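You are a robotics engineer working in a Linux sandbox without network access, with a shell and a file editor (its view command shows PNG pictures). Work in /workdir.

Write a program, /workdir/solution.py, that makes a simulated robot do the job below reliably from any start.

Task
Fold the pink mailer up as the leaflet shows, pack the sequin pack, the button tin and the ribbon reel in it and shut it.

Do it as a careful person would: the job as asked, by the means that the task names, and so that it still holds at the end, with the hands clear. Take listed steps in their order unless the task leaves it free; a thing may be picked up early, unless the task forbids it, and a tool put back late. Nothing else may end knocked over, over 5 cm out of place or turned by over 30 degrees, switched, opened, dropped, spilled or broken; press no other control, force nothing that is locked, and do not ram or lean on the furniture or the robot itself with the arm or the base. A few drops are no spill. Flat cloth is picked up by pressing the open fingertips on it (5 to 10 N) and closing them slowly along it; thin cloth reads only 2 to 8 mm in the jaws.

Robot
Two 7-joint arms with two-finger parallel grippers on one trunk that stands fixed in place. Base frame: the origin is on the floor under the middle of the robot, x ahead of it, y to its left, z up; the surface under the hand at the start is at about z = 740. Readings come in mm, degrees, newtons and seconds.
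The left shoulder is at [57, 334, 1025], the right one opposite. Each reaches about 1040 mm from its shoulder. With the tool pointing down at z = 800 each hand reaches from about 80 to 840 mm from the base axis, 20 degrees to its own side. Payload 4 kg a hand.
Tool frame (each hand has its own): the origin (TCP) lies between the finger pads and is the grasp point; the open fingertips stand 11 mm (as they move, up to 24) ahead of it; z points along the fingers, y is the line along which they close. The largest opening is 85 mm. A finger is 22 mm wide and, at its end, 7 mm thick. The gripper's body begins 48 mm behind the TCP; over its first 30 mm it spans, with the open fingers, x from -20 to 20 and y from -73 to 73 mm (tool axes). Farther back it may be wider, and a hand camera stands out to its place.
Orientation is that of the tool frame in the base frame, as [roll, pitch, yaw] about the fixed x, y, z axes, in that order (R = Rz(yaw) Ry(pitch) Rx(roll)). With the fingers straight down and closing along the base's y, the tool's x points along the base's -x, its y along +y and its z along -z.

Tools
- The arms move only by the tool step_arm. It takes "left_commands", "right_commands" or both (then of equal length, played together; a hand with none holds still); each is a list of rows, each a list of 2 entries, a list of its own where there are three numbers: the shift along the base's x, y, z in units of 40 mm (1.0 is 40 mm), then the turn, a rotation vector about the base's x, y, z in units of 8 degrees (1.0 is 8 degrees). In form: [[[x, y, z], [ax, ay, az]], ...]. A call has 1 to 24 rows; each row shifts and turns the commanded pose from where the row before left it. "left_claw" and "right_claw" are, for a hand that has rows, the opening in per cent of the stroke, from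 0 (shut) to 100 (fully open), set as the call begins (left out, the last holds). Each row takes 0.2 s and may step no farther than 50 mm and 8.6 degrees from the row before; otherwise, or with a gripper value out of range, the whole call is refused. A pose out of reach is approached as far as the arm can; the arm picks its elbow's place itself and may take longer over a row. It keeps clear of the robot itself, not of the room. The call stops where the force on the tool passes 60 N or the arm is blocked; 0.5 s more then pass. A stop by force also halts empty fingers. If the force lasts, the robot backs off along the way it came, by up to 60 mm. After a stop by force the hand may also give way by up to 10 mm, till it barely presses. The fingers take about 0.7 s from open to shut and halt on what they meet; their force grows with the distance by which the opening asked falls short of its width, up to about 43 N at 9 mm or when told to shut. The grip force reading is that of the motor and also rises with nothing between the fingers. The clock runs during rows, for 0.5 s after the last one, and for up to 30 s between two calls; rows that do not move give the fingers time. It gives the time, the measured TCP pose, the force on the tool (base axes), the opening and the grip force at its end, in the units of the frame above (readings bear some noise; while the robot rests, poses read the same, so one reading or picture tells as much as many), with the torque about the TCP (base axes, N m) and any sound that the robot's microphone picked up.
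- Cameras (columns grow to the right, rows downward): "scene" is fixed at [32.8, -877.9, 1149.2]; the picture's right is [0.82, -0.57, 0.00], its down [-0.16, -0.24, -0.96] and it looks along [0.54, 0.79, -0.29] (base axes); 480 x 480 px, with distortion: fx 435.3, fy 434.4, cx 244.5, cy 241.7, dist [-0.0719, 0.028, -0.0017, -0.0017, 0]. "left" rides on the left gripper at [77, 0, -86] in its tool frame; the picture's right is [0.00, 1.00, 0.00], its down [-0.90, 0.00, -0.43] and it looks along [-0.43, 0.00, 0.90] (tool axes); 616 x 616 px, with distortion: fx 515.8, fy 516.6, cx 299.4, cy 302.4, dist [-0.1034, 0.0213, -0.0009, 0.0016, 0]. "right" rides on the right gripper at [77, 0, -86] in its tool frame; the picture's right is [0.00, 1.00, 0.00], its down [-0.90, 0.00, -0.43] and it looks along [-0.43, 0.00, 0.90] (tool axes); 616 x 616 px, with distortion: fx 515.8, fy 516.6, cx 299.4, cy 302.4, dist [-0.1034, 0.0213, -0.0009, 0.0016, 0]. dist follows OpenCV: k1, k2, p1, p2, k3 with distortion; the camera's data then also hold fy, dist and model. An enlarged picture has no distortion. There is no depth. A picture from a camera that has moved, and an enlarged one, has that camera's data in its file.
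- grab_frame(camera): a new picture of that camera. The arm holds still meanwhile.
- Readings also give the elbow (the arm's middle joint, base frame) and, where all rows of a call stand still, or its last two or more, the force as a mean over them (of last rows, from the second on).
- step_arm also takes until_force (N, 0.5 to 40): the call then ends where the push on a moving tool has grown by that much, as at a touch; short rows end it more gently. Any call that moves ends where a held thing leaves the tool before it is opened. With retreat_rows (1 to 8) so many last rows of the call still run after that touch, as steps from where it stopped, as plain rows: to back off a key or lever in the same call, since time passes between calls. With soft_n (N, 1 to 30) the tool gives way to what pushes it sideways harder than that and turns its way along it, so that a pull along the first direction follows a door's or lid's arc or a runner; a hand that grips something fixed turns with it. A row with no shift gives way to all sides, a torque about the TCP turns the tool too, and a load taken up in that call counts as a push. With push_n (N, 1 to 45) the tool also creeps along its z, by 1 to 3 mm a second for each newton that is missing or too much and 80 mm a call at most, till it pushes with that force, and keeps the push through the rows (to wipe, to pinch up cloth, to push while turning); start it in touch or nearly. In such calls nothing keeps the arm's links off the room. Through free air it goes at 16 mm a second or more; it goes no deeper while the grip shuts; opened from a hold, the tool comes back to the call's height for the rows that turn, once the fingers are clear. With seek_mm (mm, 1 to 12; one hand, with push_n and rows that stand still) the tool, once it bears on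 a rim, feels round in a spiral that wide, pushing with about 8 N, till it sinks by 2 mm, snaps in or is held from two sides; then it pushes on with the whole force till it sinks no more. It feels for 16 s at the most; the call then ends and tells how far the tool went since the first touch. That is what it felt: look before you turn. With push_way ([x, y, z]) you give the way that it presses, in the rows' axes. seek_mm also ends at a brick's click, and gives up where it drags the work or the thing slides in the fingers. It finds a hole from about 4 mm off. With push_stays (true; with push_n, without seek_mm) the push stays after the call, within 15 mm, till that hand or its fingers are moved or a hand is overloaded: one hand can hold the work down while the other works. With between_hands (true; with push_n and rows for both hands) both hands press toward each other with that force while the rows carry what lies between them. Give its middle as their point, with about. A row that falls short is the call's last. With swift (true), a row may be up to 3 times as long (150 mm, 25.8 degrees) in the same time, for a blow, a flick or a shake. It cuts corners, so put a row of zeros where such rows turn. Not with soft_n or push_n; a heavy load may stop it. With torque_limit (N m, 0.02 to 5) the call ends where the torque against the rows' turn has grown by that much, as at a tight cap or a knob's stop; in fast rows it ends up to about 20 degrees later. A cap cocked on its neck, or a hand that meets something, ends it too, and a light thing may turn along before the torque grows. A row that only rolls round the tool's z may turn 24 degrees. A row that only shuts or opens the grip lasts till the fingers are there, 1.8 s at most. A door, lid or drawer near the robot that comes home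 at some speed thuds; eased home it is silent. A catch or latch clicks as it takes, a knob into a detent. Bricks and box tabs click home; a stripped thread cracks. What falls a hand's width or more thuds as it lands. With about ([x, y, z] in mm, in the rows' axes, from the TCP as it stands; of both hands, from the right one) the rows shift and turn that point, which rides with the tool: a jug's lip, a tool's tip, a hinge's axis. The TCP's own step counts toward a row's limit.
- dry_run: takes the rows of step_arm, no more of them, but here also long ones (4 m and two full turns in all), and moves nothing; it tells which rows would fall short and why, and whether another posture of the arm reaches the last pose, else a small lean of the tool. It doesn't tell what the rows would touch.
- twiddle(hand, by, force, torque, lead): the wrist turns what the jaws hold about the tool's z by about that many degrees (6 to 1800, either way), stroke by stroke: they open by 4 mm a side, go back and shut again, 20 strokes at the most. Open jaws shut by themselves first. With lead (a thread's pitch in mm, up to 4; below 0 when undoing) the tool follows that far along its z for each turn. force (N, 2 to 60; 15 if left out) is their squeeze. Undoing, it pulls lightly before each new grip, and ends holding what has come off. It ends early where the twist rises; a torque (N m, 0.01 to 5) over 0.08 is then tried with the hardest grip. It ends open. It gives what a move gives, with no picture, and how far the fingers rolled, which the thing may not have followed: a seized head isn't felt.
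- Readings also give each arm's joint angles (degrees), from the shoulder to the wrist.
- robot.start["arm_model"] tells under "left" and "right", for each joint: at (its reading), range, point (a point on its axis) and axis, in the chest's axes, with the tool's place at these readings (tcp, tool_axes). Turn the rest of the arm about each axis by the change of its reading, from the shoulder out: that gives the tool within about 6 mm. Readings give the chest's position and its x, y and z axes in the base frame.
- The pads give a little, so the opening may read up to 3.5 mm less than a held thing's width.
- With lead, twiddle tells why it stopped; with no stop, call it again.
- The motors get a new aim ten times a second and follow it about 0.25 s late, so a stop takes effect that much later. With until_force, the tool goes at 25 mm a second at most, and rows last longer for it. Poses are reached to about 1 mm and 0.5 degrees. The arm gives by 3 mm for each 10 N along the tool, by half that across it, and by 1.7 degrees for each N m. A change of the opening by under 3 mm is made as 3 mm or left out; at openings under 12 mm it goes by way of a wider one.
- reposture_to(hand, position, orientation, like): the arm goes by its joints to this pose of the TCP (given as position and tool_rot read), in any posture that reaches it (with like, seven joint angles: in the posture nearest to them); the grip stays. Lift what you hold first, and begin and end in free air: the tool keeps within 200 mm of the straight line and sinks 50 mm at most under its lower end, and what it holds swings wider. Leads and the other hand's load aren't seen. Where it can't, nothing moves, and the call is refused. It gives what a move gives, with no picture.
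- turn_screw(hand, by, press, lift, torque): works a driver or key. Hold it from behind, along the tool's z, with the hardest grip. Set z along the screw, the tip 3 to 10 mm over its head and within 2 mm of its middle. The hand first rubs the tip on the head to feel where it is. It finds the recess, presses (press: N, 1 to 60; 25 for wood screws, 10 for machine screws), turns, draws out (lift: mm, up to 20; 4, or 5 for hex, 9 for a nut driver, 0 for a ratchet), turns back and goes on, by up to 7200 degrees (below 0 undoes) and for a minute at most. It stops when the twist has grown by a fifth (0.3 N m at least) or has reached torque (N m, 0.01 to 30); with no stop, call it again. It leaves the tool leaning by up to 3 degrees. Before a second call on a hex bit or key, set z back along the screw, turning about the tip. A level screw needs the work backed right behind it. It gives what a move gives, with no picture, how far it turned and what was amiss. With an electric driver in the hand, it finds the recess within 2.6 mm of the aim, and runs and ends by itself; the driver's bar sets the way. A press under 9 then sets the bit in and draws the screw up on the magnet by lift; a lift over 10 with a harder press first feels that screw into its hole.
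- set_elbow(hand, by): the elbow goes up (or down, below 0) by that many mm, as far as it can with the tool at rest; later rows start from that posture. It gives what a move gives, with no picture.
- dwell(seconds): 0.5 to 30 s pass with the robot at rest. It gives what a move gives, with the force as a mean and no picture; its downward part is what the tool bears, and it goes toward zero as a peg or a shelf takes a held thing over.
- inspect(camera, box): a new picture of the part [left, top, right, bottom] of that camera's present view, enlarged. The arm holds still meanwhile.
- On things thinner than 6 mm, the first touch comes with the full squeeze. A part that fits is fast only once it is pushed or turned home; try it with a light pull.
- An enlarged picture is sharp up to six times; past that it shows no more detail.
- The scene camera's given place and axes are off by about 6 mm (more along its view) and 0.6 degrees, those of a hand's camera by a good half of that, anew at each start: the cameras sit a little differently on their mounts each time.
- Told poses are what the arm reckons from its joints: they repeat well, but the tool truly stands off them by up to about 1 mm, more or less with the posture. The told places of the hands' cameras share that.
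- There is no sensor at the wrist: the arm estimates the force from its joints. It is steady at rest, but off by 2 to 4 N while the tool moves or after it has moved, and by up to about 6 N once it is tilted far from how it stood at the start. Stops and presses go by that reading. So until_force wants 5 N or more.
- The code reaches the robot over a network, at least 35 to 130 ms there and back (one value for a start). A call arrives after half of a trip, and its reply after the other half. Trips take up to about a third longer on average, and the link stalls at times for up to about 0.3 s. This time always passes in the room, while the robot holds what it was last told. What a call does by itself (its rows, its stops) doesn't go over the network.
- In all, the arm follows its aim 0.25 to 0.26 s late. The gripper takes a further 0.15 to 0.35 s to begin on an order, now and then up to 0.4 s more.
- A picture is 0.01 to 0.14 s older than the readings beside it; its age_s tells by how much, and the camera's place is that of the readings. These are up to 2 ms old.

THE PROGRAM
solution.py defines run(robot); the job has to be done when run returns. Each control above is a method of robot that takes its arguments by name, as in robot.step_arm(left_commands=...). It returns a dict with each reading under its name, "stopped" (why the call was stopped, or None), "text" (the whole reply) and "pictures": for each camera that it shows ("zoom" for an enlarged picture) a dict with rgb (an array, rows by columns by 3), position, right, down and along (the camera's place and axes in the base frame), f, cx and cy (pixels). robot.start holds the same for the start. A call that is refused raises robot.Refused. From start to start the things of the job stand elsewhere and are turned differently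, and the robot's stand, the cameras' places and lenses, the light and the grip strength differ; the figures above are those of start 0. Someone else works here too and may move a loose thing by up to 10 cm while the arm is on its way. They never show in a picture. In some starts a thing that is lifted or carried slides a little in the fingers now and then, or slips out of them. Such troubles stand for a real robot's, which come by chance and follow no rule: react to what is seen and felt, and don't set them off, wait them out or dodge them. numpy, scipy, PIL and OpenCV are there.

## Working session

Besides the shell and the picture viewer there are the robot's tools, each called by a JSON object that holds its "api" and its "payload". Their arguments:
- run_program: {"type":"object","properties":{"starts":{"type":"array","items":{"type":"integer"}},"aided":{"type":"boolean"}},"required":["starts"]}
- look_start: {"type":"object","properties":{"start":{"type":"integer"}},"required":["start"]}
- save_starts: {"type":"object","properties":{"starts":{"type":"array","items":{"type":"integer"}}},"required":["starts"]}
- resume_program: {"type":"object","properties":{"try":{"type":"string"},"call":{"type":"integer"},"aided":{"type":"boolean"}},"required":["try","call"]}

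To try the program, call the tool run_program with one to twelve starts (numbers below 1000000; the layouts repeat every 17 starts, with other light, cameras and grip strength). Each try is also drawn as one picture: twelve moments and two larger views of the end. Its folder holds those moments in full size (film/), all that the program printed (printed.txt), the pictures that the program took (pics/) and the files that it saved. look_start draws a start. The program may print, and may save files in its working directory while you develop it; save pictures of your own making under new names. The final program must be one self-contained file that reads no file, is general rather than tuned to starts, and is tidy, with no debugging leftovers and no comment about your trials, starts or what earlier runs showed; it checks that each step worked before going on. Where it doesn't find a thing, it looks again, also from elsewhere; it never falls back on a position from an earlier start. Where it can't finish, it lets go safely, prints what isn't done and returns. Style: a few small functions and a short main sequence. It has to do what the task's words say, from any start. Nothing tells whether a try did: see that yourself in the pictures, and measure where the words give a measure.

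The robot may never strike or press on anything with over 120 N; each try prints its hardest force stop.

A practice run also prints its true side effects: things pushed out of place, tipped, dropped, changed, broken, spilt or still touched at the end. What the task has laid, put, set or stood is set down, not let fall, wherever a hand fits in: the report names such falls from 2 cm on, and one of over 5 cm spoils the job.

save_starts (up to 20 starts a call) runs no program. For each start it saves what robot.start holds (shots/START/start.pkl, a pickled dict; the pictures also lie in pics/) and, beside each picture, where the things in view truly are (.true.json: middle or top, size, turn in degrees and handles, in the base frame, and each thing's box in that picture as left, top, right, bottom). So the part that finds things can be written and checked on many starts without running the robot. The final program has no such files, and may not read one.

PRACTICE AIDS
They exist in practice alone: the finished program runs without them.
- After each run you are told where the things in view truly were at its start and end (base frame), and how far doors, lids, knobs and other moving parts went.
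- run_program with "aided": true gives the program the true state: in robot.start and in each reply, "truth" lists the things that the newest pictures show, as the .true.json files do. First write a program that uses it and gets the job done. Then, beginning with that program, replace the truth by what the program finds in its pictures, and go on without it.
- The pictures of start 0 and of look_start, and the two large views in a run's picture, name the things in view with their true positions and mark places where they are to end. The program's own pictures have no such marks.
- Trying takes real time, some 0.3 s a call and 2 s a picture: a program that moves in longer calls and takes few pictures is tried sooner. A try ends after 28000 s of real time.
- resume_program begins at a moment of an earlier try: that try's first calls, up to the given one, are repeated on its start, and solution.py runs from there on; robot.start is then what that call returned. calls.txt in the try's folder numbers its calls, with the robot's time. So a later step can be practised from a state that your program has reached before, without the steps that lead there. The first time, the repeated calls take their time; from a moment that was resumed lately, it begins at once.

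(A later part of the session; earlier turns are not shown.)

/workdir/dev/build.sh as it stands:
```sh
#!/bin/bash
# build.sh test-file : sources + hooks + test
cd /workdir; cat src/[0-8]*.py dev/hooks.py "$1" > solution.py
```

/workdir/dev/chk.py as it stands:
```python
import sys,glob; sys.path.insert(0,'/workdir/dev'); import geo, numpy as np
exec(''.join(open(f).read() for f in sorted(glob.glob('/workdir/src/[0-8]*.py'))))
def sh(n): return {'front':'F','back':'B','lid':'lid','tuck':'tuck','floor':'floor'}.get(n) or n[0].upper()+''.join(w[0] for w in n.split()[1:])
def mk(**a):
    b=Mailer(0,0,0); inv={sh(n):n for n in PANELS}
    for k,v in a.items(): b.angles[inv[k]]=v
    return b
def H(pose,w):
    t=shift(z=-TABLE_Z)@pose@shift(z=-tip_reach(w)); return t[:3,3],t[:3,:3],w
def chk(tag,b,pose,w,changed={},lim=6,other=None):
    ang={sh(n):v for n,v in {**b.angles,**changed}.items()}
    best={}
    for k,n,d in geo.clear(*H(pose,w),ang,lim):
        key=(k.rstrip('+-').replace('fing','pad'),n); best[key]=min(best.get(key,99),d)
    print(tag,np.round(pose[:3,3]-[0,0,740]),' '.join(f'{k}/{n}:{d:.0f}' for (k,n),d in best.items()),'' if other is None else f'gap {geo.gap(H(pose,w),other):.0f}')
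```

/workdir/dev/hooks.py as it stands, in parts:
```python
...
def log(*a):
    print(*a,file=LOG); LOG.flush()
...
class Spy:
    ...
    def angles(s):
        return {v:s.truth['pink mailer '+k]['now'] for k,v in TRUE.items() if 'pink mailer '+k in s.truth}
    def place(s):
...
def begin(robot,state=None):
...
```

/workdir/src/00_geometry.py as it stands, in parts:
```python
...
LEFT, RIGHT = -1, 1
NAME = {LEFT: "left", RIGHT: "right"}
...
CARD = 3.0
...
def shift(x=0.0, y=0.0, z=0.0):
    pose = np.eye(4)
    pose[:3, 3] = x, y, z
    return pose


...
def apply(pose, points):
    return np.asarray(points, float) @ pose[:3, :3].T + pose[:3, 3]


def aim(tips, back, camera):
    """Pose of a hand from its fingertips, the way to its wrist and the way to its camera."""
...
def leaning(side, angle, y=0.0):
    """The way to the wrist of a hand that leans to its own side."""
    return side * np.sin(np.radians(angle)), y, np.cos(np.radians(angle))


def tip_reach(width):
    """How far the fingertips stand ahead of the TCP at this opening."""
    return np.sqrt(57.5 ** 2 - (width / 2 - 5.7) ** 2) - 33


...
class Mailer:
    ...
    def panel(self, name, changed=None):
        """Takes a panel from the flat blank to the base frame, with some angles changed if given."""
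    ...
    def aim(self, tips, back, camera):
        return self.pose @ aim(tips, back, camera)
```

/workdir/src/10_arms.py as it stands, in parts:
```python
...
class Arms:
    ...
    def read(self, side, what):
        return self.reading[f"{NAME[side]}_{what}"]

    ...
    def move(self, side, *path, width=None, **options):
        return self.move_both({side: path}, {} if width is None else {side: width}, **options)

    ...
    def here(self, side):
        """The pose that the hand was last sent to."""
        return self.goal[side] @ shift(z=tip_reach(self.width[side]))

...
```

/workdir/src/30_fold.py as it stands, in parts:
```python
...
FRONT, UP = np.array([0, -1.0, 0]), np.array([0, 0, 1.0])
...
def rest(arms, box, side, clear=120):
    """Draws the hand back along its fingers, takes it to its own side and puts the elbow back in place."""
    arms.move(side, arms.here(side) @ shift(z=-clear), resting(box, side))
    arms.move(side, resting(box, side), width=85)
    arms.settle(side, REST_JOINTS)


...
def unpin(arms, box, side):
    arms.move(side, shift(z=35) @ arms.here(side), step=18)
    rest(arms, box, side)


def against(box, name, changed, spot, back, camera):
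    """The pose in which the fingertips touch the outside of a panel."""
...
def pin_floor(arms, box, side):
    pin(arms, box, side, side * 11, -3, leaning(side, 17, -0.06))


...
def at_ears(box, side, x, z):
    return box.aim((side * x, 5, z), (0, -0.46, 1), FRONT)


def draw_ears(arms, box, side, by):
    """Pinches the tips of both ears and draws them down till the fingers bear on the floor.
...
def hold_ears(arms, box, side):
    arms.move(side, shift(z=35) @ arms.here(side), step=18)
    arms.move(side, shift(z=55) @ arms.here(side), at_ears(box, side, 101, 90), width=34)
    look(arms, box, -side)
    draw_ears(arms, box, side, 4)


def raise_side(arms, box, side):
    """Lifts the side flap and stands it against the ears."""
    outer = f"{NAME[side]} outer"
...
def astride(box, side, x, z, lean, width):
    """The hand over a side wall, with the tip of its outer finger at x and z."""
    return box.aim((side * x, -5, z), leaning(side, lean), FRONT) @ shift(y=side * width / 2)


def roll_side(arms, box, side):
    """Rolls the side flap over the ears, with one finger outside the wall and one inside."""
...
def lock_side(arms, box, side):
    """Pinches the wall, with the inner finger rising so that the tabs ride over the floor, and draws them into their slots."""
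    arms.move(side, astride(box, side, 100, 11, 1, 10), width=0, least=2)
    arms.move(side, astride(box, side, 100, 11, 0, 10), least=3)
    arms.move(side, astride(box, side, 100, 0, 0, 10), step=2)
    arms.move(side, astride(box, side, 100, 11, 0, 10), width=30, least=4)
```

```bash
cd /workdir && cat > dev/t3.py <<'EOF'
look=true_look
def run(robot):
    spy,arms,box=begin(robot)
    box.place[:]=(539,0,-92); 
    look(arms,box,RIGHT)
    arms.width={LEFT:0,RIGHT:34}
    arms.goal[LEFT]=at_ears(box,LEFT,96,-3)@shift(z=-tip_reach(0))
    arms.move(LEFT,at_ears(box,LEFT,96,7),step=6)
    arms.move(LEFT,at_ears(box,LEFT,96,10.5),step=6); look(arms,box,RIGHT)
    arms.move(RIGHT,astride(box,RIGHT,100,11,1,10),width=0,least=2)
    arms.move(RIGHT,astride(box,RIGHT,100,11,0,10),least=3)
    for z in (4,-2,-6,-10):
        arms.move(RIGHT,astride(box,RIGHT,100,z,0,10),step=2)
        if 'click' in arms.reading['text']: break
    look(arms,box,RIGHT)
    arms.move(RIGHT,astride(box,RIGHT,100,11,0,10),width=30,least=4)
    rest(arms,box,RIGHT); look(arms,box,RIGHT)
EOF
dev/build.sh dev/t3.py
```

```text
(no output)
```

{"api": "resume_program", "payload": {"try": "021_start15", "call": 129, "aided": true}}

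```text
start 15: the program ran to its end; ended at 282 s after 16 calls; force stops 0; side effects: trim mailer left front ear is still touched; trim mailer left back ear is still touched; picture: runs/023_start15/film.png
truly, at the start (base frame, mm): pink mailer middle [530.0, -3.0, 741.0], turned -94.0 degrees; sequin pack middle [460.0, 423.0, 748.0], turned 19.0 degrees; pink mailer inside top [534.0, -4.0, 743.0], turned -94.0 degrees; button tin middle [371.0, -319.0, 748.0], turned 6.0 degrees; ribbon reel middle [487.0, -328.0, 748.0], turned 5.0 degrees; pink mailer left inner wall middle [544.0, 195.0, 741.0], turned to 0.0 degrees (shut 90.0, open 0.0); pink mailer left wall top middle [542.0, 161.0, 741.0], turned to 0.0 degrees (shut 90.0, open 0.0); pink mailer left outer wall middle [539.0, 126.0, 741.0], turned to -0.0 degrees (shut 90.0, open 0.0); pink mailer left front ear middle [450.0, 124.0, 741.0], turned to -0.0 degrees (shut 90.0, open 0.0); pink mailer left back ear middle [627.0, 111.0, 741.0], turned to 0.0 degrees (shut 90.0, open 0.0); pink mailer right inner wall middle [516.0, -202.0, 741.0], turned to 0.0 degrees (shut 90.0, open 0.0); pink mailer front wall middle [440.0, 3.0, 741.0], turned to 0.0 degrees (shut 90.0, open 0.0); pink mailer right wall top middle [518.0, -168.0, 741.0], turned to 0.0 degrees (shut 90.0, open 0.0); pink mailer right outer wall middle [521.0, -133.0, 741.0], turned to -0.0 degrees (shut 90.0, open 0.0); pink mailer left lid wing middle [717.0, 94.0, 741.0], turned to 0.0 degrees (shut 90.0, open 0.0); pink mailer right front ear middle [432.0, -118.0, 741.0], turned to -0.0 degrees (shut 90.0, open 0.0)
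truly, at the end (base frame, mm): pink mailer middle [540.0, 1.0, 742.0], turned -92.0 degrees; pink mailer inside top [544.0, 1.0, 744.0], turned -92.0 degrees; button tin middle [371.0, -319.0, 748.0], turned 6.0 degrees; ribbon reel middle [487.0, -328.0, 748.0], turned 5.0 degrees; pink mailer left front ear middle [512.0, 97.0, 773.0], turned to 89.9 degrees (shut 90.0, open 0.0); pink mailer left back ear middle [576.0, 95.0, 773.0], turned to 89.8 degrees (shut 90.0, open 0.0); pink mailer left outer wall middle [545.0, 131.0, 743.0], turned to 0.0 degrees (shut 90.0, open 0.0); pink mailer left wall top middle [547.0, 166.0, 744.0], turned to 0.0 degrees (shut 90.0, open 0.0); pink mailer left inner wall middle [548.0, 200.0, 744.0], turned to -0.0 degrees (shut 90.0, open 0.0); pink mailer front wall middle [482.0, 3.0, 774.0], turned to 90.8 degrees (shut 90.0, open 0.0); pink mailer left lid wing middle [599.0, 109.0, 864.0], turned to 4.8 degrees (shut 90.0, open 0.0); pink mailer back wall middle [599.0, -1.0, 774.0], turned to 90.9 degrees (shut 90.0, open 0.0); pink mailer lid middle [597.0, -2.0, 863.0], turned to 0.8 degrees (shut 90.0, open 0.0); pink mailer right lid wing middle [592.0, -112.0, 863.0], turned to 1.3 degrees (shut 90.0, open 0.0); pink mailer right inner wall middle [537.0, -90.0, 776.0], turned to 107.6 degrees (shut 90.0, open 0.0); pink mailer right wall top middle [537.0, -94.0, 806.0], turned to 71.4 degrees (shut 90.0, open 0.0)
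truly, parts that move: pink mailer left inner wall turns from 90 (shut) to 0 (open) degrees: 0 at the start, 0 to 0 on the way, -0 at the end; pink mailer left wall top turns from 90 (shut) to 0 (open) degrees: 0 at the start, 0 to 0 on the way, 0 at the end; pink mailer left outer wall turns from 90 (shut) to 0 (open) degrees: -0 at the start, -0 to 0.7 on the way, 0 at the end; pink mailer left front ear turns from 90 (shut) to 0 (open) degrees: -0 at the start, -0 to 91.1 on the way, 89.9 at the end; pink mailer left back ear turns from 90 (shut) to 0 (open) degrees: 0 at the start, 0 to 90.8 on the way, 89.8 at the end; pink mailer right inner wall turns from 90 (shut) to 0 (open) degrees: 0 at the start, 0 to 110.9 on the way, 107.6 at the end; pink mailer front wall turns from 90 (shut) to 0 (open) degrees: 0 at the start, 0 to 91.4 on the way, 90.8 at the end; pink mailer right wall top turns from 90 (shut) to 0 (open) degrees: 0 at the start, 0 to 73.9 on the way, 71.4 at the end
```

```bash
cd /workdir && cat runs/023_start15/log.txt | cut -c1-200
```

```text
1 look M539,0,741,-93,0 F=91 B=91 Lw=5 Lfe=91 Lbe=91 Rt=72 Ri=92 Ro=89 Rfe=90 Rbe=90
2 run t266 l(-95,4,8) F0,0,3 r(91,-4,12) F-1,-0,1 Lfe=90 Lbe=90
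3 run t267 l(-96,3,10) F1,-1,-0 M539,1,742,-93,0
4 look 
5 run t269 r(95,-5,10) F-1,0,-0 w9.2 M539,1,744,-93,0 Rt=69 Ri=111 Ro=90
6 run t270 r(95,-4,11) F-1,0,-1 M540,1,744,-93,0
7 run t271 r(95,-4,7) F-0,-3,7 M540,1,742,-93,1 Rt=70
8 run t272 r(95,-4,7) F1,-3,17 Ri=110
9 run t273 r(95,-4,7) F3,-5,25 
10 run t274 r(95,-3,4) F4,-6,26 M540,1,742,-92,1 Rt=72 Ri=108
11 look 
12 run t276 r(95,-5,11) F-1,0,1 w30.5 M540,1,743,-92,0
13 rest t279 r(225,-19,199) F1,-1,-0 
14 rest t281 r(226,-19,199) F2,-0,2 w85.1 M540,1,742,-92,0
15 rest t282 r(224,-20,200) F3,-1,3 
16 look Rw=1
```

```bash
cd /workdir && python3 - <<'EOF'
s=open('src/30_fold.py').read()
s=s.replace('''    look(arms, box, -side)
    draw_ears(arms, box, side, 4)
''','''    look(arms, box, -side)
    draw_ears(arms, box, side, 15)
    arms.move(side, at_ears(box, side, 96, 8), width=16, least=5)
    look(arms, box, -side)
    draw_ears(arms, box, side, 4)
''')
s=s.replace('''    arms.move(side, astride(box, side, 100, 0, 0, 10), step=2)
''','''    arms.move(side, astride(box, side, 100, -7, 0, 10), step=3)
''')
open('src/30_fold.py','w').write(s)
EOF
cat > dev/t2.py <<'EOF'
look=true_look
def run(robot):
    spy,arms,box=begin(robot)
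    look(arms,box,RIGHT)
    arms.goal[LEFT]=box.aim((-11,-3,-15),leaning(LEFT,17,-0.06),FRONT)@shift(z=-tip_reach(0))
    hold_ears(arms,box,LEFT); log('STAGE hold',spy.n)
    roll_side(arms,box,RIGHT); log('STAGE rollR',spy.n)
    lock_side(arms,box,RIGHT); rest(arms,box,RIGHT); look(arms,box,RIGHT)
    arms.move(LEFT,at_ears(box,LEFT,96,9),width=34,least=4); arms.move(LEFT,shift(z=100)@arms.here(LEFT)); rest(arms,box,LEFT,0); look(arms,box,LEFT); log('STAGE lockR',spy.n)
    pin_floor(arms,box,RIGHT); look(arms,box,LEFT); raise_side(arms,box,LEFT); log('STAGE raiseL',spy.n); roll_side(arms,box,LEFT); log('STAGE rollL',spy.n); lock_side(arms,box,LEFT)
    rest(arms,box,LEFT); unpin(arms,box,RIGHT); look(arms,box,LEFT); look(arms,box,RIGHT); log('STAGE lockL',spy.n)
EOF
dev/build.sh dev/t2.py
```

```text
(no output)
```

{"api": "resume_program", "payload": {"try": "017_start15", "call": 112, "aided": true}}

```text
start 15: the program ran to its end; ended at 334 s after 61 calls; force stops 0; side effects: none; picture: runs/024_start15/film.png
truly, at the start (base frame, mm): pink mailer middle [530.0, -3.0, 741.0], turned -94.0 degrees; sequin pack middle [460.0, 423.0, 748.0], turned 19.0 degrees; pink mailer inside top [534.0, -4.0, 743.0], turned -94.0 degrees; button tin middle [371.0, -319.0, 748.0], turned 6.0 degrees; ribbon reel middle [487.0, -328.0, 748.0], turned 5.0 degrees; pink mailer left inner wall middle [544.0, 195.0, 741.0], turned to 0.0 degrees (shut 90.0, open 0.0); pink mailer left wall top middle [542.0, 161.0, 741.0], turned to 0.0 degrees (shut 90.0, open 0.0); pink mailer left outer wall middle [539.0, 126.0, 741.0], turned to -0.0 degrees (shut 90.0, open 0.0); pink mailer left front ear middle [450.0, 124.0, 741.0], turned to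 -0.0 degrees (shut 90.0, open 0.0); pink mailer left back ear middle [627.0, 111.0, 741.0], turned to 0.0 degrees (shut 90.0, open 0.0); pink mailer right inner wall middle [516.0, -202.0, 741.0], turned to 0.0 degrees (shut 90.0, open 0.0); pink mailer front wall middle [440.0, 3.0, 741.0], turned to 0.0 degrees (shut 90.0, open 0.0); pink mailer right wall top middle [518.0, -168.0, 741.0], turned to 0.0 degrees (shut 90.0, open 0.0); pink mailer right outer wall middle [521.0, -133.0, 741.0], turned to -0.0 degrees (shut 90.0, open 0.0); pink mailer left lid wing middle [717.0, 94.0, 741.0], turned to 0.0 degrees (shut 90.0, open 0.0); pink mailer right front ear middle [432.0, -118.0, 741.0], turned to -0.0 degrees (shut 90.0, open 0.0)
truly, at the end (base frame, mm): pink mailer middle [539.0, -7.0, 741.0], turned -94.0 degrees; sequin pack middle [460.0, 423.0, 748.0], turned 19.0 degrees; pink mailer inside top [543.0, -8.0, 743.0], turned -94.0 degrees; button tin middle [371.0, -319.0, 748.0], turned 6.0 degrees; ribbon reel middle [487.0, -328.0, 748.0], turned 5.0 degrees; pink mailer right lid wing middle [591.0, -122.0, 863.0], turned to 1.3 degrees (shut 90.0, open 0.0); pink mailer left lid wing middle [606.0, 98.0, 863.0], turned to 4.9 degrees (shut 90.0, open 0.0); pink mailer right wall top middle [532.0, -102.0, 805.0], turned to 82.1 degrees (shut 90.0, open 0.0); pink mailer left wall top middle [546.0, 88.0, 805.0], turned to 80.3 degrees (shut 90.0, open 0.0); pink mailer right outer wall middle [532.0, -105.0, 773.0], turned to 89.6 degrees (shut 90.0, open 0.0); pink mailer left outer wall middle [546.0, 91.0, 773.0], turned to 89.6 degrees (shut 90.0, open 0.0); pink mailer right front ear middle [499.0, -100.0, 772.0], turned to 89.5 degrees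 (shut 90.0, open 0.0); pink mailer right inner wall middle [532.0, -98.0, 774.0], turned to 97.2 degrees (shut 90.0, open 0.0); pink mailer left front ear middle [513.0, 90.0, 772.0], turned to 89.5 degrees (shut 90.0, open 0.0); pink mailer left inner wall middle [546.0, 84.0, 775.0], turned to 98.9 degrees (shut 90.0, open 0.0); pink mailer right back ear middle [565.0, -105.0, 772.0], turned to 89.5 degrees (shut 90.0, open 0.0)
truly, parts that move: pink mailer left inner wall turns from 90 (shut) to 0 (open) degrees: 0 at the start, 0 to 99.3 on the way, 98.9 at the end; pink mailer left wall top turns from 90 (shut) to 0 (open) degrees: 0 at the start, 0 to 99.3 on the way, 80.3 at the end; pink mailer left outer wall turns from 90 (shut) to 0 (open) degrees: -0 at the start, -0 to 90.4 on the way, 89.6 at the end; pink mailer left front ear turns from 90 (shut) to 0 (open) degrees: -0 at the start, -0 to 90.1 on the way, 89.5 at the end; pink mailer left back ear turns from 90 (shut) to 0 (open) degrees: 0 at the start, 0 to 90 on the way, 89.5 at the end; pink mailer right inner wall turns from 90 (shut) to 0 (open) degrees: 0 at the start, 0 to 110.2 on the way, 97.2 at the end; pink mailer front wall turns from 90 (shut) to 0 (open) degrees: 0 at the start, 0 to 92.3 on the way, 88.9 at the end; pink mailer right wall top turns from 90 (shut) to 0 (open) degrees: 0 at the start, 0 to 92.8 on the way, 82.1 at the end
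```

```bash
cd /workdir && cat runs/024_start15/log.txt | cut -c1-200
```

```text
1 look M539,0,741,-92,0 F=82 B=79 lid=1 Lw=5 Lfe=82 Lbe=78 Rt=8 Ri=2 Ro=44 Rfe=82 Rbe=80
2 hold_ears t239 l(-10,-5,20) F-1,1,-1 r(232,-2,50) F2,-0,-1 M538,0,741,-92,0
3 hold_ears t241 l(-101,3,90) F-0,0,-1 w33.9 
4 look 
5 draw_ears t242 l(-96,3,23) F-1,-1,0 
6 draw_ears t244 l(-95,3,23) F-1,-0,-0 w3.1 M537,-2,742,-93,0 Lfe=87 Lbe=86
7 draw_ears t246 l(-92,4,8) F-1,-3,19 M538,-2,741,-93,0 F=92 B=92 Lfe=90 Lbe=90 Ro=40 Rbe=88
8 hold_ears t248 l(-96,3,8) F-1,0,-0 w16.0 M538,-3,741,-93,0 F=84 B=82 Lfe=82 Lbe=79 Rbe=80
9 look 
10 draw_ears t248 l(-97,3,12) F-0,-1,-1 B=80 Lbe=80
11 draw_ears t250 l(-95,4,12) F-1,-0,2 w3.1 M537,-4,741,-94,0 Lfe=89 Lbe=88
12 draw_ears t252 l(-93,3,7) F-2,-6,18 M538,-4,741,-94,0 F=89 B=84 Lfe=90 Lbe=90
STAGE hold 12
13 roll_side t255 r(221,-6,54) F3,-0,-0 w48.7 Rfe=84
14 roll_side t259 r(89,-6,73) F5,-0,1 M538,-4,742,-94,0 Rt=28 Ri=13 Ro=90 Rfe=90 Rbe=90
15 roll_side t261 r(78,-6,32) F1,0,2 M538,-4,741,-94,0 Rt=93 Ri=36
16 roll_side t262 r(85,-7,13) F0,1,2 w38.1 Ri=61
17 roll_side t263 r(91,-6,12) F-2,2,3 w34.4 Ri=69
STAGE rollR 17
18 lock_side t265 r(98,-7,11) F2,0,3 w9.5 M538,-6,741,-94,0 Rt=70 Ri=110
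19 lock_side t266 r(97,-7,11) F3,1,4 
20 lock_side t268 r(98,-5,6) F7,-5,25 Rt=80 Ri=100 heard: click, click
21 lock_side t269 r(95,-7,11) F-1,-0,0 w30.5 
22 rest t272 r(225,-22,200) F2,-1,0 
23 rest t274 r(226,-22,200) F1,0,1 w85.1 
24 rest t275 r(225,-20,199) F2,-2,0 
25 look Rw=1
26 run t276 l(-94,3,8) F-1,-1,0 w33.9 B=88 Lfe=82 Lbe=78
27 run t277 l(-95,3,109) F-0,0,-1 
28 rest t281 l(-223,-22,200) F1,0,0 
29 rest t282 l(-223,-22,201) F1,1,0 w85.1 
30 rest t283 l(-225,-19,200) F-0,0,-0 
31 look 
STAGE lockR 31
32 pin t287 r(11,-3,21) F0,0,1 w0.0 
33 pin t288 r(9,-2,3) F5,-6,32 Rt=82 Ri=98
34 look M539,-6,741,-94,0
35 pry t291 l(-254,-0,20) F-0,-1,-0 w19.6 
36 pry t292 l(-247,-1,1) F-2,-1,3 
37 pry t293 l(-241,-1,1) F-12,-0,2 
38 pry t294 l(-240,-0,11) F-11,-0,-0 Lt=4 Li=4
39 pry t296 l(-231,0,9) F-7,1,2 Lt=10 Li=10
40 pry t298 l(-212,0,32) F-1,1,-1 Lt=11 Lo=16
41 raise_side t301 l(-109,0,49) F-1,-0,-1 M540,-7,741,-94,0 Lt=7 Li=2 Lo=87 Lfe=89 Lbe=89
42 raise_side t304 
43 raise_side t305 l(-229,-0,50) F1,1,0 Lfe=85 Lbe=84
STAGE raiseL 43
44 roll_side t308 l(-220,-5,54) F0,-0,-0 w48.7 
45 roll_side t311 l(-88,-3,74) F-3,1,0 Lt=26 Li=13 Lo=90 Lfe=90 Lbe=90
46 roll_side t313 l(-77,-4,32) F0,-0,3 Lt=99 Li=28
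47 roll_side t314 l(-86,-2,19) F-8,-4,11 w38.1 Li=54
48 roll_side t316 l(-94,-0,23) F-13,-6,18 w36.1 Lt=98 Li=63 Lo=89
STAGE rollL 48
49 lock_side t316 l(-89,-1,19) F3,2,11 w19.9 Lt=84 Li=83
50 lock_side t318 l(-89,-1,19) F5,2,11 Li=85
51 lock_side t319 l(-89,-0,12) F5,-4,30 Lt=78 Li=92
52 lock_side t321 l(-95,-4,11) F0,-0,-1 w30.0 Lt=80 Li=99
53 rest t324 l(-224,-19,199) F0,1,-0 
54 rest t326 l(-225,-19,200) F-0,1,-0 w85.1 
55 rest t327 l(-225,-20,200) F-0,1,-1 
56 unpin t328 r(11,-4,20) F1,1,-1 M539,-7,741,-94,0 B=89 heard: click, click
57 rest t331 r(226,-20,200) F2,-1,2 
58 rest t332 r(225,-20,199) F1,-1,1 w85.1 
59 rest t334 r(225,-20,200) F1,-0,1 
60 look 
61 look 
STAGE lockL 61
```

```bash
cd /workdir && cat dev/geo.py && cat > /tmp/c.py <<'EOF'
exec(open('/workdir/dev/chk.py').read())
b=mk(F=89,B=89,Lfe=90,Lbe=90,Rfe=90,Rbe=90,Ro=90,Rt=80,Ri=100,Lo=90,Lt=99,Li=54)
other=H(b.aim((9,-2,3),leaning(RIGHT,17,-0.06),FRONT),0)
for x,z,l,w in ((102,26,10,48),(103,14,-2,37),(103,19,-2,38),(108,14,-9,34),(100,11,1,10)):
    chk(f'{x},{z},{l}',b,astride(b,LEFT,x,z,l,w),w,other=other)
EOF
python3 /tmp/c.py
```

```text
"""offline kinematics + collision model"""
import numpy as np, pickle, cv2
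from scipy.spatial.transform import Rotation as Rot
from scipy.spatial import cKDTree
S0=pickle.load(open('/workdir/shots/0/start.pkl','rb')); AM=S0['arm_model']; CH=np.array([0,0,1024.9])
def rod(a,t):
    K=np.array([[0,-a[2],a[1]],[a[2],0,-a[0]],[-a[1],a[0],0]]); return np.eye(3)+np.sin(t)*K+(1-np.cos(t))*K@K
for h in AM:
    for k in ('at','range','point','axis','tcp','tool_axes'): AM[h][k]=np.array(AM[h][k],float)
    AM[h]['axis']/=np.linalg.norm(AM[h]['axis'],axis=1)[:,None]
def fk(h,q):
    m=AM[h]; R=np.eye(3); t=np.zeros(3); P=[]; A=[]
    for i in range(7):
        P.append(R@m['point'][i]+t); A.append(R@m['axis'][i])
        Ri=rod(m['axis'][i],np.radians(q[i]-m['at'][i])); t=R@(m['point'][i]-Ri@m['point'][i])+t; R=R@Ri
    return R@m['tcp']+t+CH, R@m['tool_axes'].T, np.array(P)+CH, np.array(A)
def ik(h,q,p,R,it=12):
    q=np.array(q,float); lo,hi=AM[h]['range'].T
    for k in range(it):
        p0,R0,P,A=fk(h,q); e=np.r_[(p-p0)/300,Rot.from_matrix(R@R0.T).as_rotvec()]
        if np.abs(e).max()<3e-4: break
        J=np.vstack([np.cross(A,p0-P).T/300,A.T]); w=np.ones(7)
        for _ in range(3):
            Jw=J*w; dq=np.degrees(w*(Jw.T@np.linalg.solve(Jw@Jw.T+1e-4*np.eye(6),e)))
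            dq*=min(1,15/np.abs(dq).max())
            bad=((q+dq<lo)|(q+dq>hi))&(w>0)
            if not bad.any(): break
            w[bad]=0
        q=np.clip(q+dq,lo,hi)
    p0,R0,P,A=fk(h,q)
    return q,np.linalg.norm(p-p0),np.degrees(Rot.from_matrix(R@R0.T).magnitude())
def margin(h,q):
    lo,hi=AM[h]['range'].T; m=np.minimum(q-lo,hi-q); m[3]=min(hi[3]-q[3],q[3]-10); return m
def reach(w): return 11+np.sqrt(57.5**2-(w/2-5.7)**2)-44
def slab(a,b,ha,hb,step):
    """surface points of a bar from a to b (y,z), half thickness ha (in plane), hb (x)"""
    a,b=np.array(a,float),np.array(b,float); L=np.linalg.norm(b-a); u=(b-a)/L; n=np.array([-u[1],u[0]])
    S=np.linspace(0,L,int(L/step)+2); N=np.linspace(-ha,ha,int(2*ha/step)+2); X=np.linspace(-hb,hb,int(2*hb/step)+2)
    s,t,x=np.meshgrid(S,N,X,indexing='ij'); m=(np.abs(t)>=ha-1e-6)|(np.abs(x)>=hb-1e-6)|(s==0)|(s>=L-1e-6)
    yz=a+s[m][:,None]*u+t[m][:,None]*n; return np.c_[x[m],yz]
def box(x0,x1,y0,y1,z0,z1,step=6):
    p=slab(((y0+y1)/2,z0),((y0+y1)/2,z1),(y1-y0)/2,(x1-x0)/2,step); p[:,0]+=(x0+x1)/2; return p
_c={}
def hand(w):
    w=round(w)
    if w in _c: return _c[w]
    t=reach(w); y=w/2; parts={}
    th=np.radians(np.interp(w,[0,85],[46,0])); drv=np.array([30.6+31.7*np.cos(th-0.119),-83.5+31.7*np.sin(th-0.119)])
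    for s,nm in ((1,'+'),(-1,'-')):
        f=np.array([1,s,1])
        parts['pad'+nm]=np.vstack([box(-11,11,y,y+3.3,t-2,t,2),box(-11,11,y,y+7,t-37.5,t-2,2)])*f
        parts['fing'+nm]=box(-7,7,y+7,y+13,t-38,t-8,2.5)*f
        parts['link'+nm]=np.vstack([slab((y+1,t-42),(y+31,t-43),6,13.5,3),slab((y+25,t-44),drv,6,13.5,4),slab((y+7.5,t-45),(13.2,-77.5),6,19.5,4),slab((30,-83.5),drv,7,13.5,5)])*f
    parts['palm']=np.vstack([box(-19,19,-20,20,-60,-48),box(-19,19,-40,40,-95,-66)])
    a=np.linspace(0,2*np.pi,36); z=np.arange(-330,-93,6.); A,Z=np.meshgrid(a,z); r=np.where(Z<-230,46,38)
    parts['wrist']=np.c_[(r*np.cos(A)).ravel(),(r*np.sin(A)).ravel(),Z.ravel()]
    parts['box']=box(-54,-31,-16,16,-120,-78); parts['cam']=np.vstack([box(64,96,-13,13,-118,-79),box(37,66,-5,5,-128,-105)]); parts['vis']=box(33,72,-45,45,-165,-128)
    _c[w]=parts; return parts
def mir(p): return [(-x,y) for x,y in p[::-1]]
EAR=[(95,61.5),(145,61.5),(149.5,66),(149.5,105),(125,118.5),(95,120)]
WING=[(87,125),(96,126.5),(105,131),(114,138),(123,147),(133,160),(141,173),(141,211),(87,231)]
# name: parent, hinge point, hinge axis, polygon (flat)
PAN={'floor':(None,None,None,[(-98.2,-59),(98.2,-59),(98.2,59),(-98.2,59)]),
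 'F':('floor',(0,-59),(-1,0),[(-95,-121),(95,-121),(95,-59),(-95,-59)]),
 'B':('floor',(0,59),(1,0),[(-95,59),(95,59),(95,122),(-95,122)]),
 'lid':('B',(0,122),(1,0),[(-87,122),(87,122),(87,236.3),(-87,236.3)]),
 'tuck':('lid',(0,236.3),(1,0),[(-82,236.3),(82,236.3),(82,275),(77,287),(64,293.5),(-64,293.5),(-77,287),(-82,275)])}
for s,n in ((1,'R'),(-1,'L')):
    f=(lambda p:p) if s>0 else mir
    PAN[n+'o']=('floor',(s*98.2,0),(0,-s),f([(98.2,-60.3),(161.4,-60.3),(161.4,60.3),(98.2,60.3)]))
    PAN[n+'t']=(n+'o',(s*161.4,0),(0,-s),f([(161.4,-56.5),(168.2,-56.5),(168.2,56.5),(161.4,56.5)]))
    PAN[n+'i']=(n+'t',(s*168.2,0),(0,-s),f([(168.2,-56.5),(228.5,-53),(231.5,-42),(231.5,42),(228.5,53),(168.2,56.5)]))
    PAN[n+'be']=('B',(s*95,0),(0,-s),f(EAR)); PAN[n+'fe']=('F',(s*95,0),(0,-s),f([(x,-y) for x,y in EAR[::-1]]))
    PAN[n+'w']=('lid',(s*87,0),(0,-s),f(WING))
def frames(ang):
    F={'floor':(np.eye(3),np.zeros(3))}
    for n,(par,hp,ax,poly) in PAN.items():
        if par:
            Ri=rod(np.array([*ax,0.]),np.radians(ang.get(n,0))); c=np.array([*hp,1.5]); R,t=F[par]; F[n]=(R@Ri,R@(c-Ri@c)+t)
    return F
def pdist(pts,poly):
    P=np.array(poly,float); E=np.roll(P,-1,0)-P; N=np.c_[E[:,1],-E[:,0]]/np.linalg.norm(E,axis=1)[:,None]
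    d=(pts[:,:2]@N.T-(N*P).sum(1)).max(1); z=np.abs(pts[:,2]-1.5)-1.5
    return np.where((d>0)|(z>0),np.hypot(np.maximum(d,0),np.maximum(z,0)),np.maximum(d,z))
def clear(tcp,R,w,ang,lim=6):
    """near pairs between a hand (mailer frame) and the panels / table"""
    out=[]; F=frames(ang); parts={k:v@R.T+tcp for k,v in hand(w).items()}
    for k,p in parts.items():
        if p[:,2].min()<lim and not k.startswith(('pad','fing')) or p[:,2].min()<-1.5: out.append((k,'table',p[:,2].min()))
        for n,(Rn,t) in F.items():
            d=pdist((p-t)@Rn,PAN[n][3]).min()
            if d<lim: out.append((k,n,d))
    return out
def gap(a,b):
    A=np.vstack([v@a[1].T+a[0] for v in hand(a[2]).values()])[::2]; B=np.vstack([v@b[1].T+b[0] for v in hand(b[2]).values()])[::2]
    return cKDTree(A).query(B,distance_upper_bound=99)[0].min()
def draw(hands,ang,view,size=400,scale=0.9,c=(0,20,90)):
    az,el=np.radians(view); v=np.array([np.sin(az)*np.cos(el),-np.cos(az)*np.cos(el),np.sin(el)]); r=np.array([np.cos(az),np.sin(az),0]); u=np.cross(v,r)
    im=np.full((size,size,3),255,np.uint8); pr=lambda P: np.c_[size/2+scale*(P-c)@r,size/2-scale*(P-c)@u].astype(np.int32)
    for (tcp,R,w),col in zip(hands,((160,60,0),(0,110,0))):
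        for k,p in hand(w).items():
            hull=cv2.convexHull(pr(p@R.T+tcp)) if not k.startswith('link') else None
            if hull is not None: cv2.polylines(im,[hull],True,col,1)
            else:
                for x,y in pr(p@R.T+tcp):
                    if 0<=x<size and 0<=y<size: im[y,x]=col
    for n,(R,t) in frames(ang).items():
        cv2.polylines(im,[pr(np.c_[PAN[n][3],np.full(len(PAN[n][3]),1.5)]@R.T+t)],True,(120,80,255),1)
    return im
102,26,10 [-78.  -5.  30.] pad/Lo:2 pad/Lbe:6 pad/Lfe:6 gap 7
103,14,-2 [-85.  -5.  13.] pad/Lo:2 pad/Lbe:5 pad/Lfe:5 link/Lo:2 link/Lt:3 pad/Li:-1 gap 1
103,19,-2 [-84.  -5.  18.] pad/Lo:2 pad/Lbe:5 pad/Lfe:5 link/Lo:3 link/Lt:4 pad/Li:1 gap 2
108,14,-9 [-91.  -5.  11.] pad/Lo:2 pad/Lbe:6 pad/Lfe:6 link/Lo:0 link/Lt:2 link/Lfe:5 pad/floor:5 pad/Li:-1 gap 1
100,11,1 [-95.  -5.  11.] pad/Lo:0 pad/Lbe:3 pad/Lfe:3 link/Lo:2 link/Lt:2 link/Lbe:4 link/Lfe:4 pad/Li:-1 link/Li:-1 gap 11
```

```bash
cd /workdir && python3 - <<'EOF'
import json,glob
for f in sorted(glob.glob('shots/0/pics/*.true.json'))[:3]:
    d=json.load(open(f))
    print(f)
    for t in (d if isinstance(d,list) else d.get('things',d)):
        n=t['name'] if isinstance(t,dict) else t
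        if 'wall' not in n and 'ear' not in n and 'wing' not in n: print('  ',t)
EOF
ls dev pics shots/0 shots/0/pics; ls runs/024_start15/pics | tail -4
```

```text
shots/0/pics/000_left.true.json
   {'name': 'pink mailer', 'centre': [502.0, 138.0, 741.0], 'size': [196.0, 118.0, 3.0], 'yaw': -97.0, 'tilt': 0, 'foot_top_z': [740.0, 743.0], 'box': [-29, 63, 182, 270]}
   {'name': 'sequin pack', 'centre': [353.0, 312.0, 748.0], 'size': [75.0, 40.0, 16.0], 'yaw': 96.0, 'tilt': 0, 'foot_top_z': [740.0, 756.0]}
   {'name': 'pink mailer inside', 'top': [506.0, 138.0, 743.0], 'size': [152.0, 91.0], 'yaw': -97.0}
   {'name': 'button tin', 'centre': [445.0, -260.0, 748.0], 'size': [51.0, 51.0, 17.0], 'yaw': -128.0, 'tilt': 0, 'foot_top_z': [740.0, 757.0]}
   {'name': 'ribbon reel', 'centre': [389.0, -141.0, 748.0], 'size': [52.0, 52.0, 17.0], 'yaw': -46.0, 'tilt': 0, 'foot_top_z': [740.0, 757.0]}
shots/0/pics/000_right.true.json
   {'name': 'pink mailer', 'centre': [502.0, 138.0, 741.0], 'size': [196.0, 118.0, 3.0], 'yaw': -97.0, 'tilt': 0, 'foot_top_z': [740.0, 743.0], 'box': [452, 147, 630, 312]}
   {'name': 'sequin pack', 'centre': [353.0, 312.0, 748.0], 'size': [75.0, 40.0, 16.0], 'yaw': 96.0, 'tilt': 0, 'foot_top_z': [740.0, 756.0]}
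   {'name': 'pink mailer inside', 'top': [506.0, 138.0, 743.0], 'size': [152.0, 91.0], 'yaw': -97.0}
   {'name': 'button tin', 'centre': [445.0, -260.0, 748.0], 'size': [51.0, 51.0, 17.0], 'yaw': -128.0, 'tilt': 0, 'foot_top_z': [740.0, 757.0], 'box': [46, 134, 119, 206]}
   {'name': 'ribbon reel', 'centre': [389.0, -141.0, 748.0], 'size': [52.0, 52.0, 17.0], 'yaw': -46.0, 'tilt': 0, 'foot_top_z': [740.0, 757.0], 'box': [195, 47, 273, 127]}
shots/0/pics/000_scene.true.json
   {'name': 'pink mailer', 'centre': [502.0, 138.0, 741.0], 'size': [196.0, 118.0, 3.0], 'yaw': -97.0, 'tilt': 0, 'foot_top_z': [740.0, 743.0], 'box': [145, 249, 209, 279]}
   {'name': 'sequin pack', 'centre': [353.0, 312.0, 748.0], 'size': [75.0, 40.0, 16.0], 'yaw': 96.0, 'tilt': 0, 'foot_top_z': [740.0, 756.0], 'box': [89, 246, 113, 260]}
   {'name': 'pink mailer inside', 'top': [506.0, 138.0, 743.0], 'size': [152.0, 91.0], 'yaw': -97.0}
   {'name': 'button tin', 'centre': [445.0, -260.0, 748.0], 'size': [51.0, 51.0, 17.0], 'yaw': -128.0, 'tilt': 0, 'foot_top_z': [740.0, 757.0], 'box': [225, 315, 251, 335]}
   {'name': 'ribbon reel', 'centre': [389.0, -141.0, 748.0], 'size': [52.0, 52.0, 17.0], 'yaw': -46.0, 'tilt': 0, 'foot_top_z': [740.0, 757.0], 'box': [171, 299, 197, 319]}
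dev:
a.png
all_scene.png
b.png
build.sh
chk.py
fake.py
geo.py
hooks.py
layouts.py
lib0.py
offline.py
sheet.py
swivel.py
t1.py
t2.py
t3.py
util.py

pics:

shots/0:
pics
start.pkl

shots/0/pics:
000_left.json
000_left.png
000_left.true.json
000_right.json
000_right.png
000_right.true.json
000_scene.json
000_scene.png
000_scene.true.json
213_left.json
213_left.png
214_right.json
214_right.png
```

```bash
cd /workdir && cat > src/50_shut.py <<'EOF'


# ---------------------------------------------------------------- shutting

def pin_wall(arms, box, side):
    """Presses on the top of a side wall, leaning out of the way of the lid."""
    def at(z):
        return box.aim((side * 95, -20, z), leaning(side, 38), FRONT)
    arms.move(side, at(85) @ shift(z=-60), at(85), width=0)
    arms.move(side, at(57), step=7)


def fold_wing(arms, box, side):
    """Sweeps a wing of the lid in. It is pushed low down, where the push does not tip the lid."""
    wing = f"{NAME[side]} wing"

    def at(angle):
        back = leaning(side, 58, np.interp(angle, (0, 150), (0.3, -0.3)))
        return against(box, wing, {wing: angle}, (side * 120, 160), back, UP)
    arc = [at(angle) for angle in (-25, 0, 25, 50, 75, 100, 125, 150)]
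    arms.move(side, arc[0] @ shift(z=-60), width=0)
    arms.move(side, *arc, step=14)
    arms.wait(5)
    arms.move(side, at(125), at(100), at(70), step=14)
    arms.move(side, arms.here(side) @ shift(z=-70))
    box.angles[wing] = 86


def crease_tuck(arms, box, side):
    """Takes the tuck flap by its end and bends it forward."""
    def at(angle):
        return box.panel("tuck", {"tuck": angle}) @ aim((side * 62, 266, CARD / 2), (side, 0.45, 0), np.array([0, -1.0, 0]))
    away = shift(z=-70)
    arms.move(side, at(90) @ away @ away, at(0) @ away @ away, at(0) @ away, width=40)
    arms.move(side, at(0), step=20)
    arms.grip(side, 0)
    arms.move(side, *[at(angle) for angle in (25, 50, 75, 105)])
    arms.wait(1)
    arms.move(side, at(80), at(55))
    arms.grip(side, 30)
    arms.move(side, at(55) @ away, at(55) @ away @ away, at(90) @ away @ away)
    box.angles["tuck"] = 55


def over_lid(box, side, name, y, changed, tilt, width):
    """The open hand over the lid's fold, one fingertip on the lid or on the tuck flap."""
    pose = box.aim((0, 0, 0), (0, -np.tan(np.radians(tilt)), 1), np.array([side, 0, 0.0]))
    pose[:3, 3] = apply(box.panel(name, changed), (side * 15, y, 0))
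    return pose @ shift(y=side * width / 2 * (1 if name == "lid" else -1))


def lower_lid(arms, box, side):
    """One finger holds the tuck flap folded, the other leads the lid down and presses it home."""
    def caged(lid, tuck):
        return over_lid(box, side, "tuck", 266, {"lid": lid, "tuck": tuck}, max(lid - 35, 0), 37)

    def pressing(lid, tilt):
        return over_lid(box, side, "lid", 206, {"lid": lid}, tilt, 85)
    arms.move(side, shift(z=25) @ caged(0, 45) @ shift(x=110), shift(z=25) @ caged(0, 45), width=37)
    arms.move(side, *[caged(0, tuck) for tuck in (50, 70, 90, 112)], step=10)
    arms.move(side, *[caged(lid, 114) for lid in range(10, 61, 10)], step=12)
    arms.move(side, caged(66, 112), caged(72, 106), step=6)
    arms.move(side, pressing(72, 15), width=85, least=3)
    arms.move(side, pressing(80, 0), pressing(93, 0), step=6)
EOF
cat > /tmp/c.py <<'EOF'
exec(open('/workdir/dev/chk.py').read())
base=dict(F=89,B=89,Lfe=90,Lbe=90,Rfe=90,Rbe=90,Ro=90,Rt=80,Ri=100,Lo=90,Lt=80,Li=100)
class A:
    def __init__(s,b,other=None): s.b=b; s.w=85; s.other=other; s.out=[]
    def move(s,side,*path,width=None,**k):
        if width is not None: s.w=width
        for p in path: s.out.append((p,s.w)); s.p=p
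    def here(s,side): return s.p
    def grip(s,side,w): s.w=max(w,3)
    def wait(s,t): pass
b=mk(**base,Lw=86,Rw=86,lid=90,tuck=90)
for lid in (0,30,60,90):
    chk('pin',b,b.aim((-95,-20,69),leaning(LEFT,38),FRONT),0,{'lid':lid})
b=mk(**base); a=A(b); fold_wing(a,b,LEFT)
for (p,w),ang in zip(a.out[1:9],(0,0,25,50,75,100,125,150)): chk(f'wing{ang}',b,p,w,{'left wing':ang})
b=mk(**base,Lw=86); a=A(b); crease_tuck(a,b,RIGHT)
for (p,w),ang in zip(a.out,(0,0,0,0,25,50,75,105,80,55,55,55,55)): chk(f'tuck{ang}',b,p,w,{'tuck':ang})
b=mk(**base,Lw=86,Rw=86); a=A(b); lower_lid(a,b,RIGHT); o=H(b.aim((-95,-20,69),leaning(LEFT,38),FRONT),0)
for (p,w),(l,t) in zip(a.out,[(0,55),(0,55),(0,50),(0,70),(0,90),(0,112)]+[(l,114) for l in range(10,61,10)]+[(66,112),(72,106),(72,96),(80,93),(90,90)]): chk(f'lid{l},{t}',b,p,w,{'tuck':t,'lid':l},other=o)
EOF
python3 /tmp/c.py
```

```text
pin [-95. -20.  69.] pad/Lo:2 pad/Lt:1 pad/Li:4 pad/Lfe:6 
pin [-95. -20.  69.] pad/Lo:2 pad/Lt:1 pad/Li:4 pad/Lfe:6 pad/Lw:0 link/Lw:1 
pin [-95. -20.  69.] pad/Lo:2 pad/Lt:1 pad/Li:4 pad/Lfe:6 pad/Lw:-1 link/Lw:4 
pin [-95. -20.  69.] pad/Lo:2 pad/Lt:1 pad/Li:4 pad/Lfe:6 
wing0 [-110.   89.  102.] link/Lw:6 
wing0 [-120.   74.  102.] pad/Lw:-0 
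wing25 [-121.   56.  103.] pad/Lw:-0 
wing50 [-115.   41.  103.] pad/Lw:0 
wing75 [-103.   31.  103.] pad/Lw:0 
wing100 [-89.  27. 103.] pad/Lw:0 
wing125 [-75.  29. 103.] pad/Lw:0 
wing150 [-63.  37. 103.] pad/Lw:0 
tuck0 [190. -25. 180.]  
tuck0 [190.  64. 266.]  
tuck0 [126.  63. 237.]  
tuck0 [ 62.  63. 208.]  
tuck25 [ 62.  50. 206.] pad/tuck:-0 
tuck50 [ 62.  40. 198.] pad/tuck:-0 
tuck75 [ 62.  34. 187.] pad/tuck:-0 
tuck105 [ 62.  33. 172.] pad/tuck:-0 
tuck80 [ 62.  33. 184.] pad/tuck:-0 
tuck55 [ 62.  38. 196.] pad/tuck:-0 
tuck55 [126.  15. 213.]  
tuck55 [190.  -8. 230.]  
tuck55 [190. -25. 180.]  
lid0,55 [125.  61. 226.]  gap inf
lid0,55 [ 15.  61. 226.]  gap inf
lid0,50 [ 15.  59. 199.] pad/tuck:-1 gap inf
lid0,70 [ 15.  53. 191.] pad/tuck:-1 gap inf
lid0,90 [ 15.  51. 181.] pad/tuck:-0 gap inf
lid0,112 [ 15.  52. 170.] pad/tuck:0 gap inf
lid10,114 [ 15.  35. 162.] pad/tuck:0 gap inf
lid20,114 [ 15.  19. 153.] pad/tuck:-0 pad/lid:6 gap 98
lid30,114 [ 15.   4. 142.] pad/tuck:-0 pad/lid:3 gap 92
lid40,114 [ 15.  -8. 129.] pad/tuck:-0 pad/lid:1 gap 83
lid50,114 [ 15. -18. 116.] pad/tuck:-0 pad/lid:1 gap 75
lid60,114 [ 15. -26. 102.] pad/tuck:0 pad/lid:1 gap 72
lid66,112 [ 15. -31.  93.] pad/tuck:-0 pad/lid:1 gap 76
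lid72,106 [ 15. -36.  83.] pad/tuck:0 pad/lid:0 gap 84
lid72,96 [ 15. -60.  82.] pad/lid:-0 gap 72
lid80,93 [ 15. -65.  82.] pad/lid:0 gap 64
lid90,90 [ 15. -66.  63.] pad/lid:-1 gap 63
```

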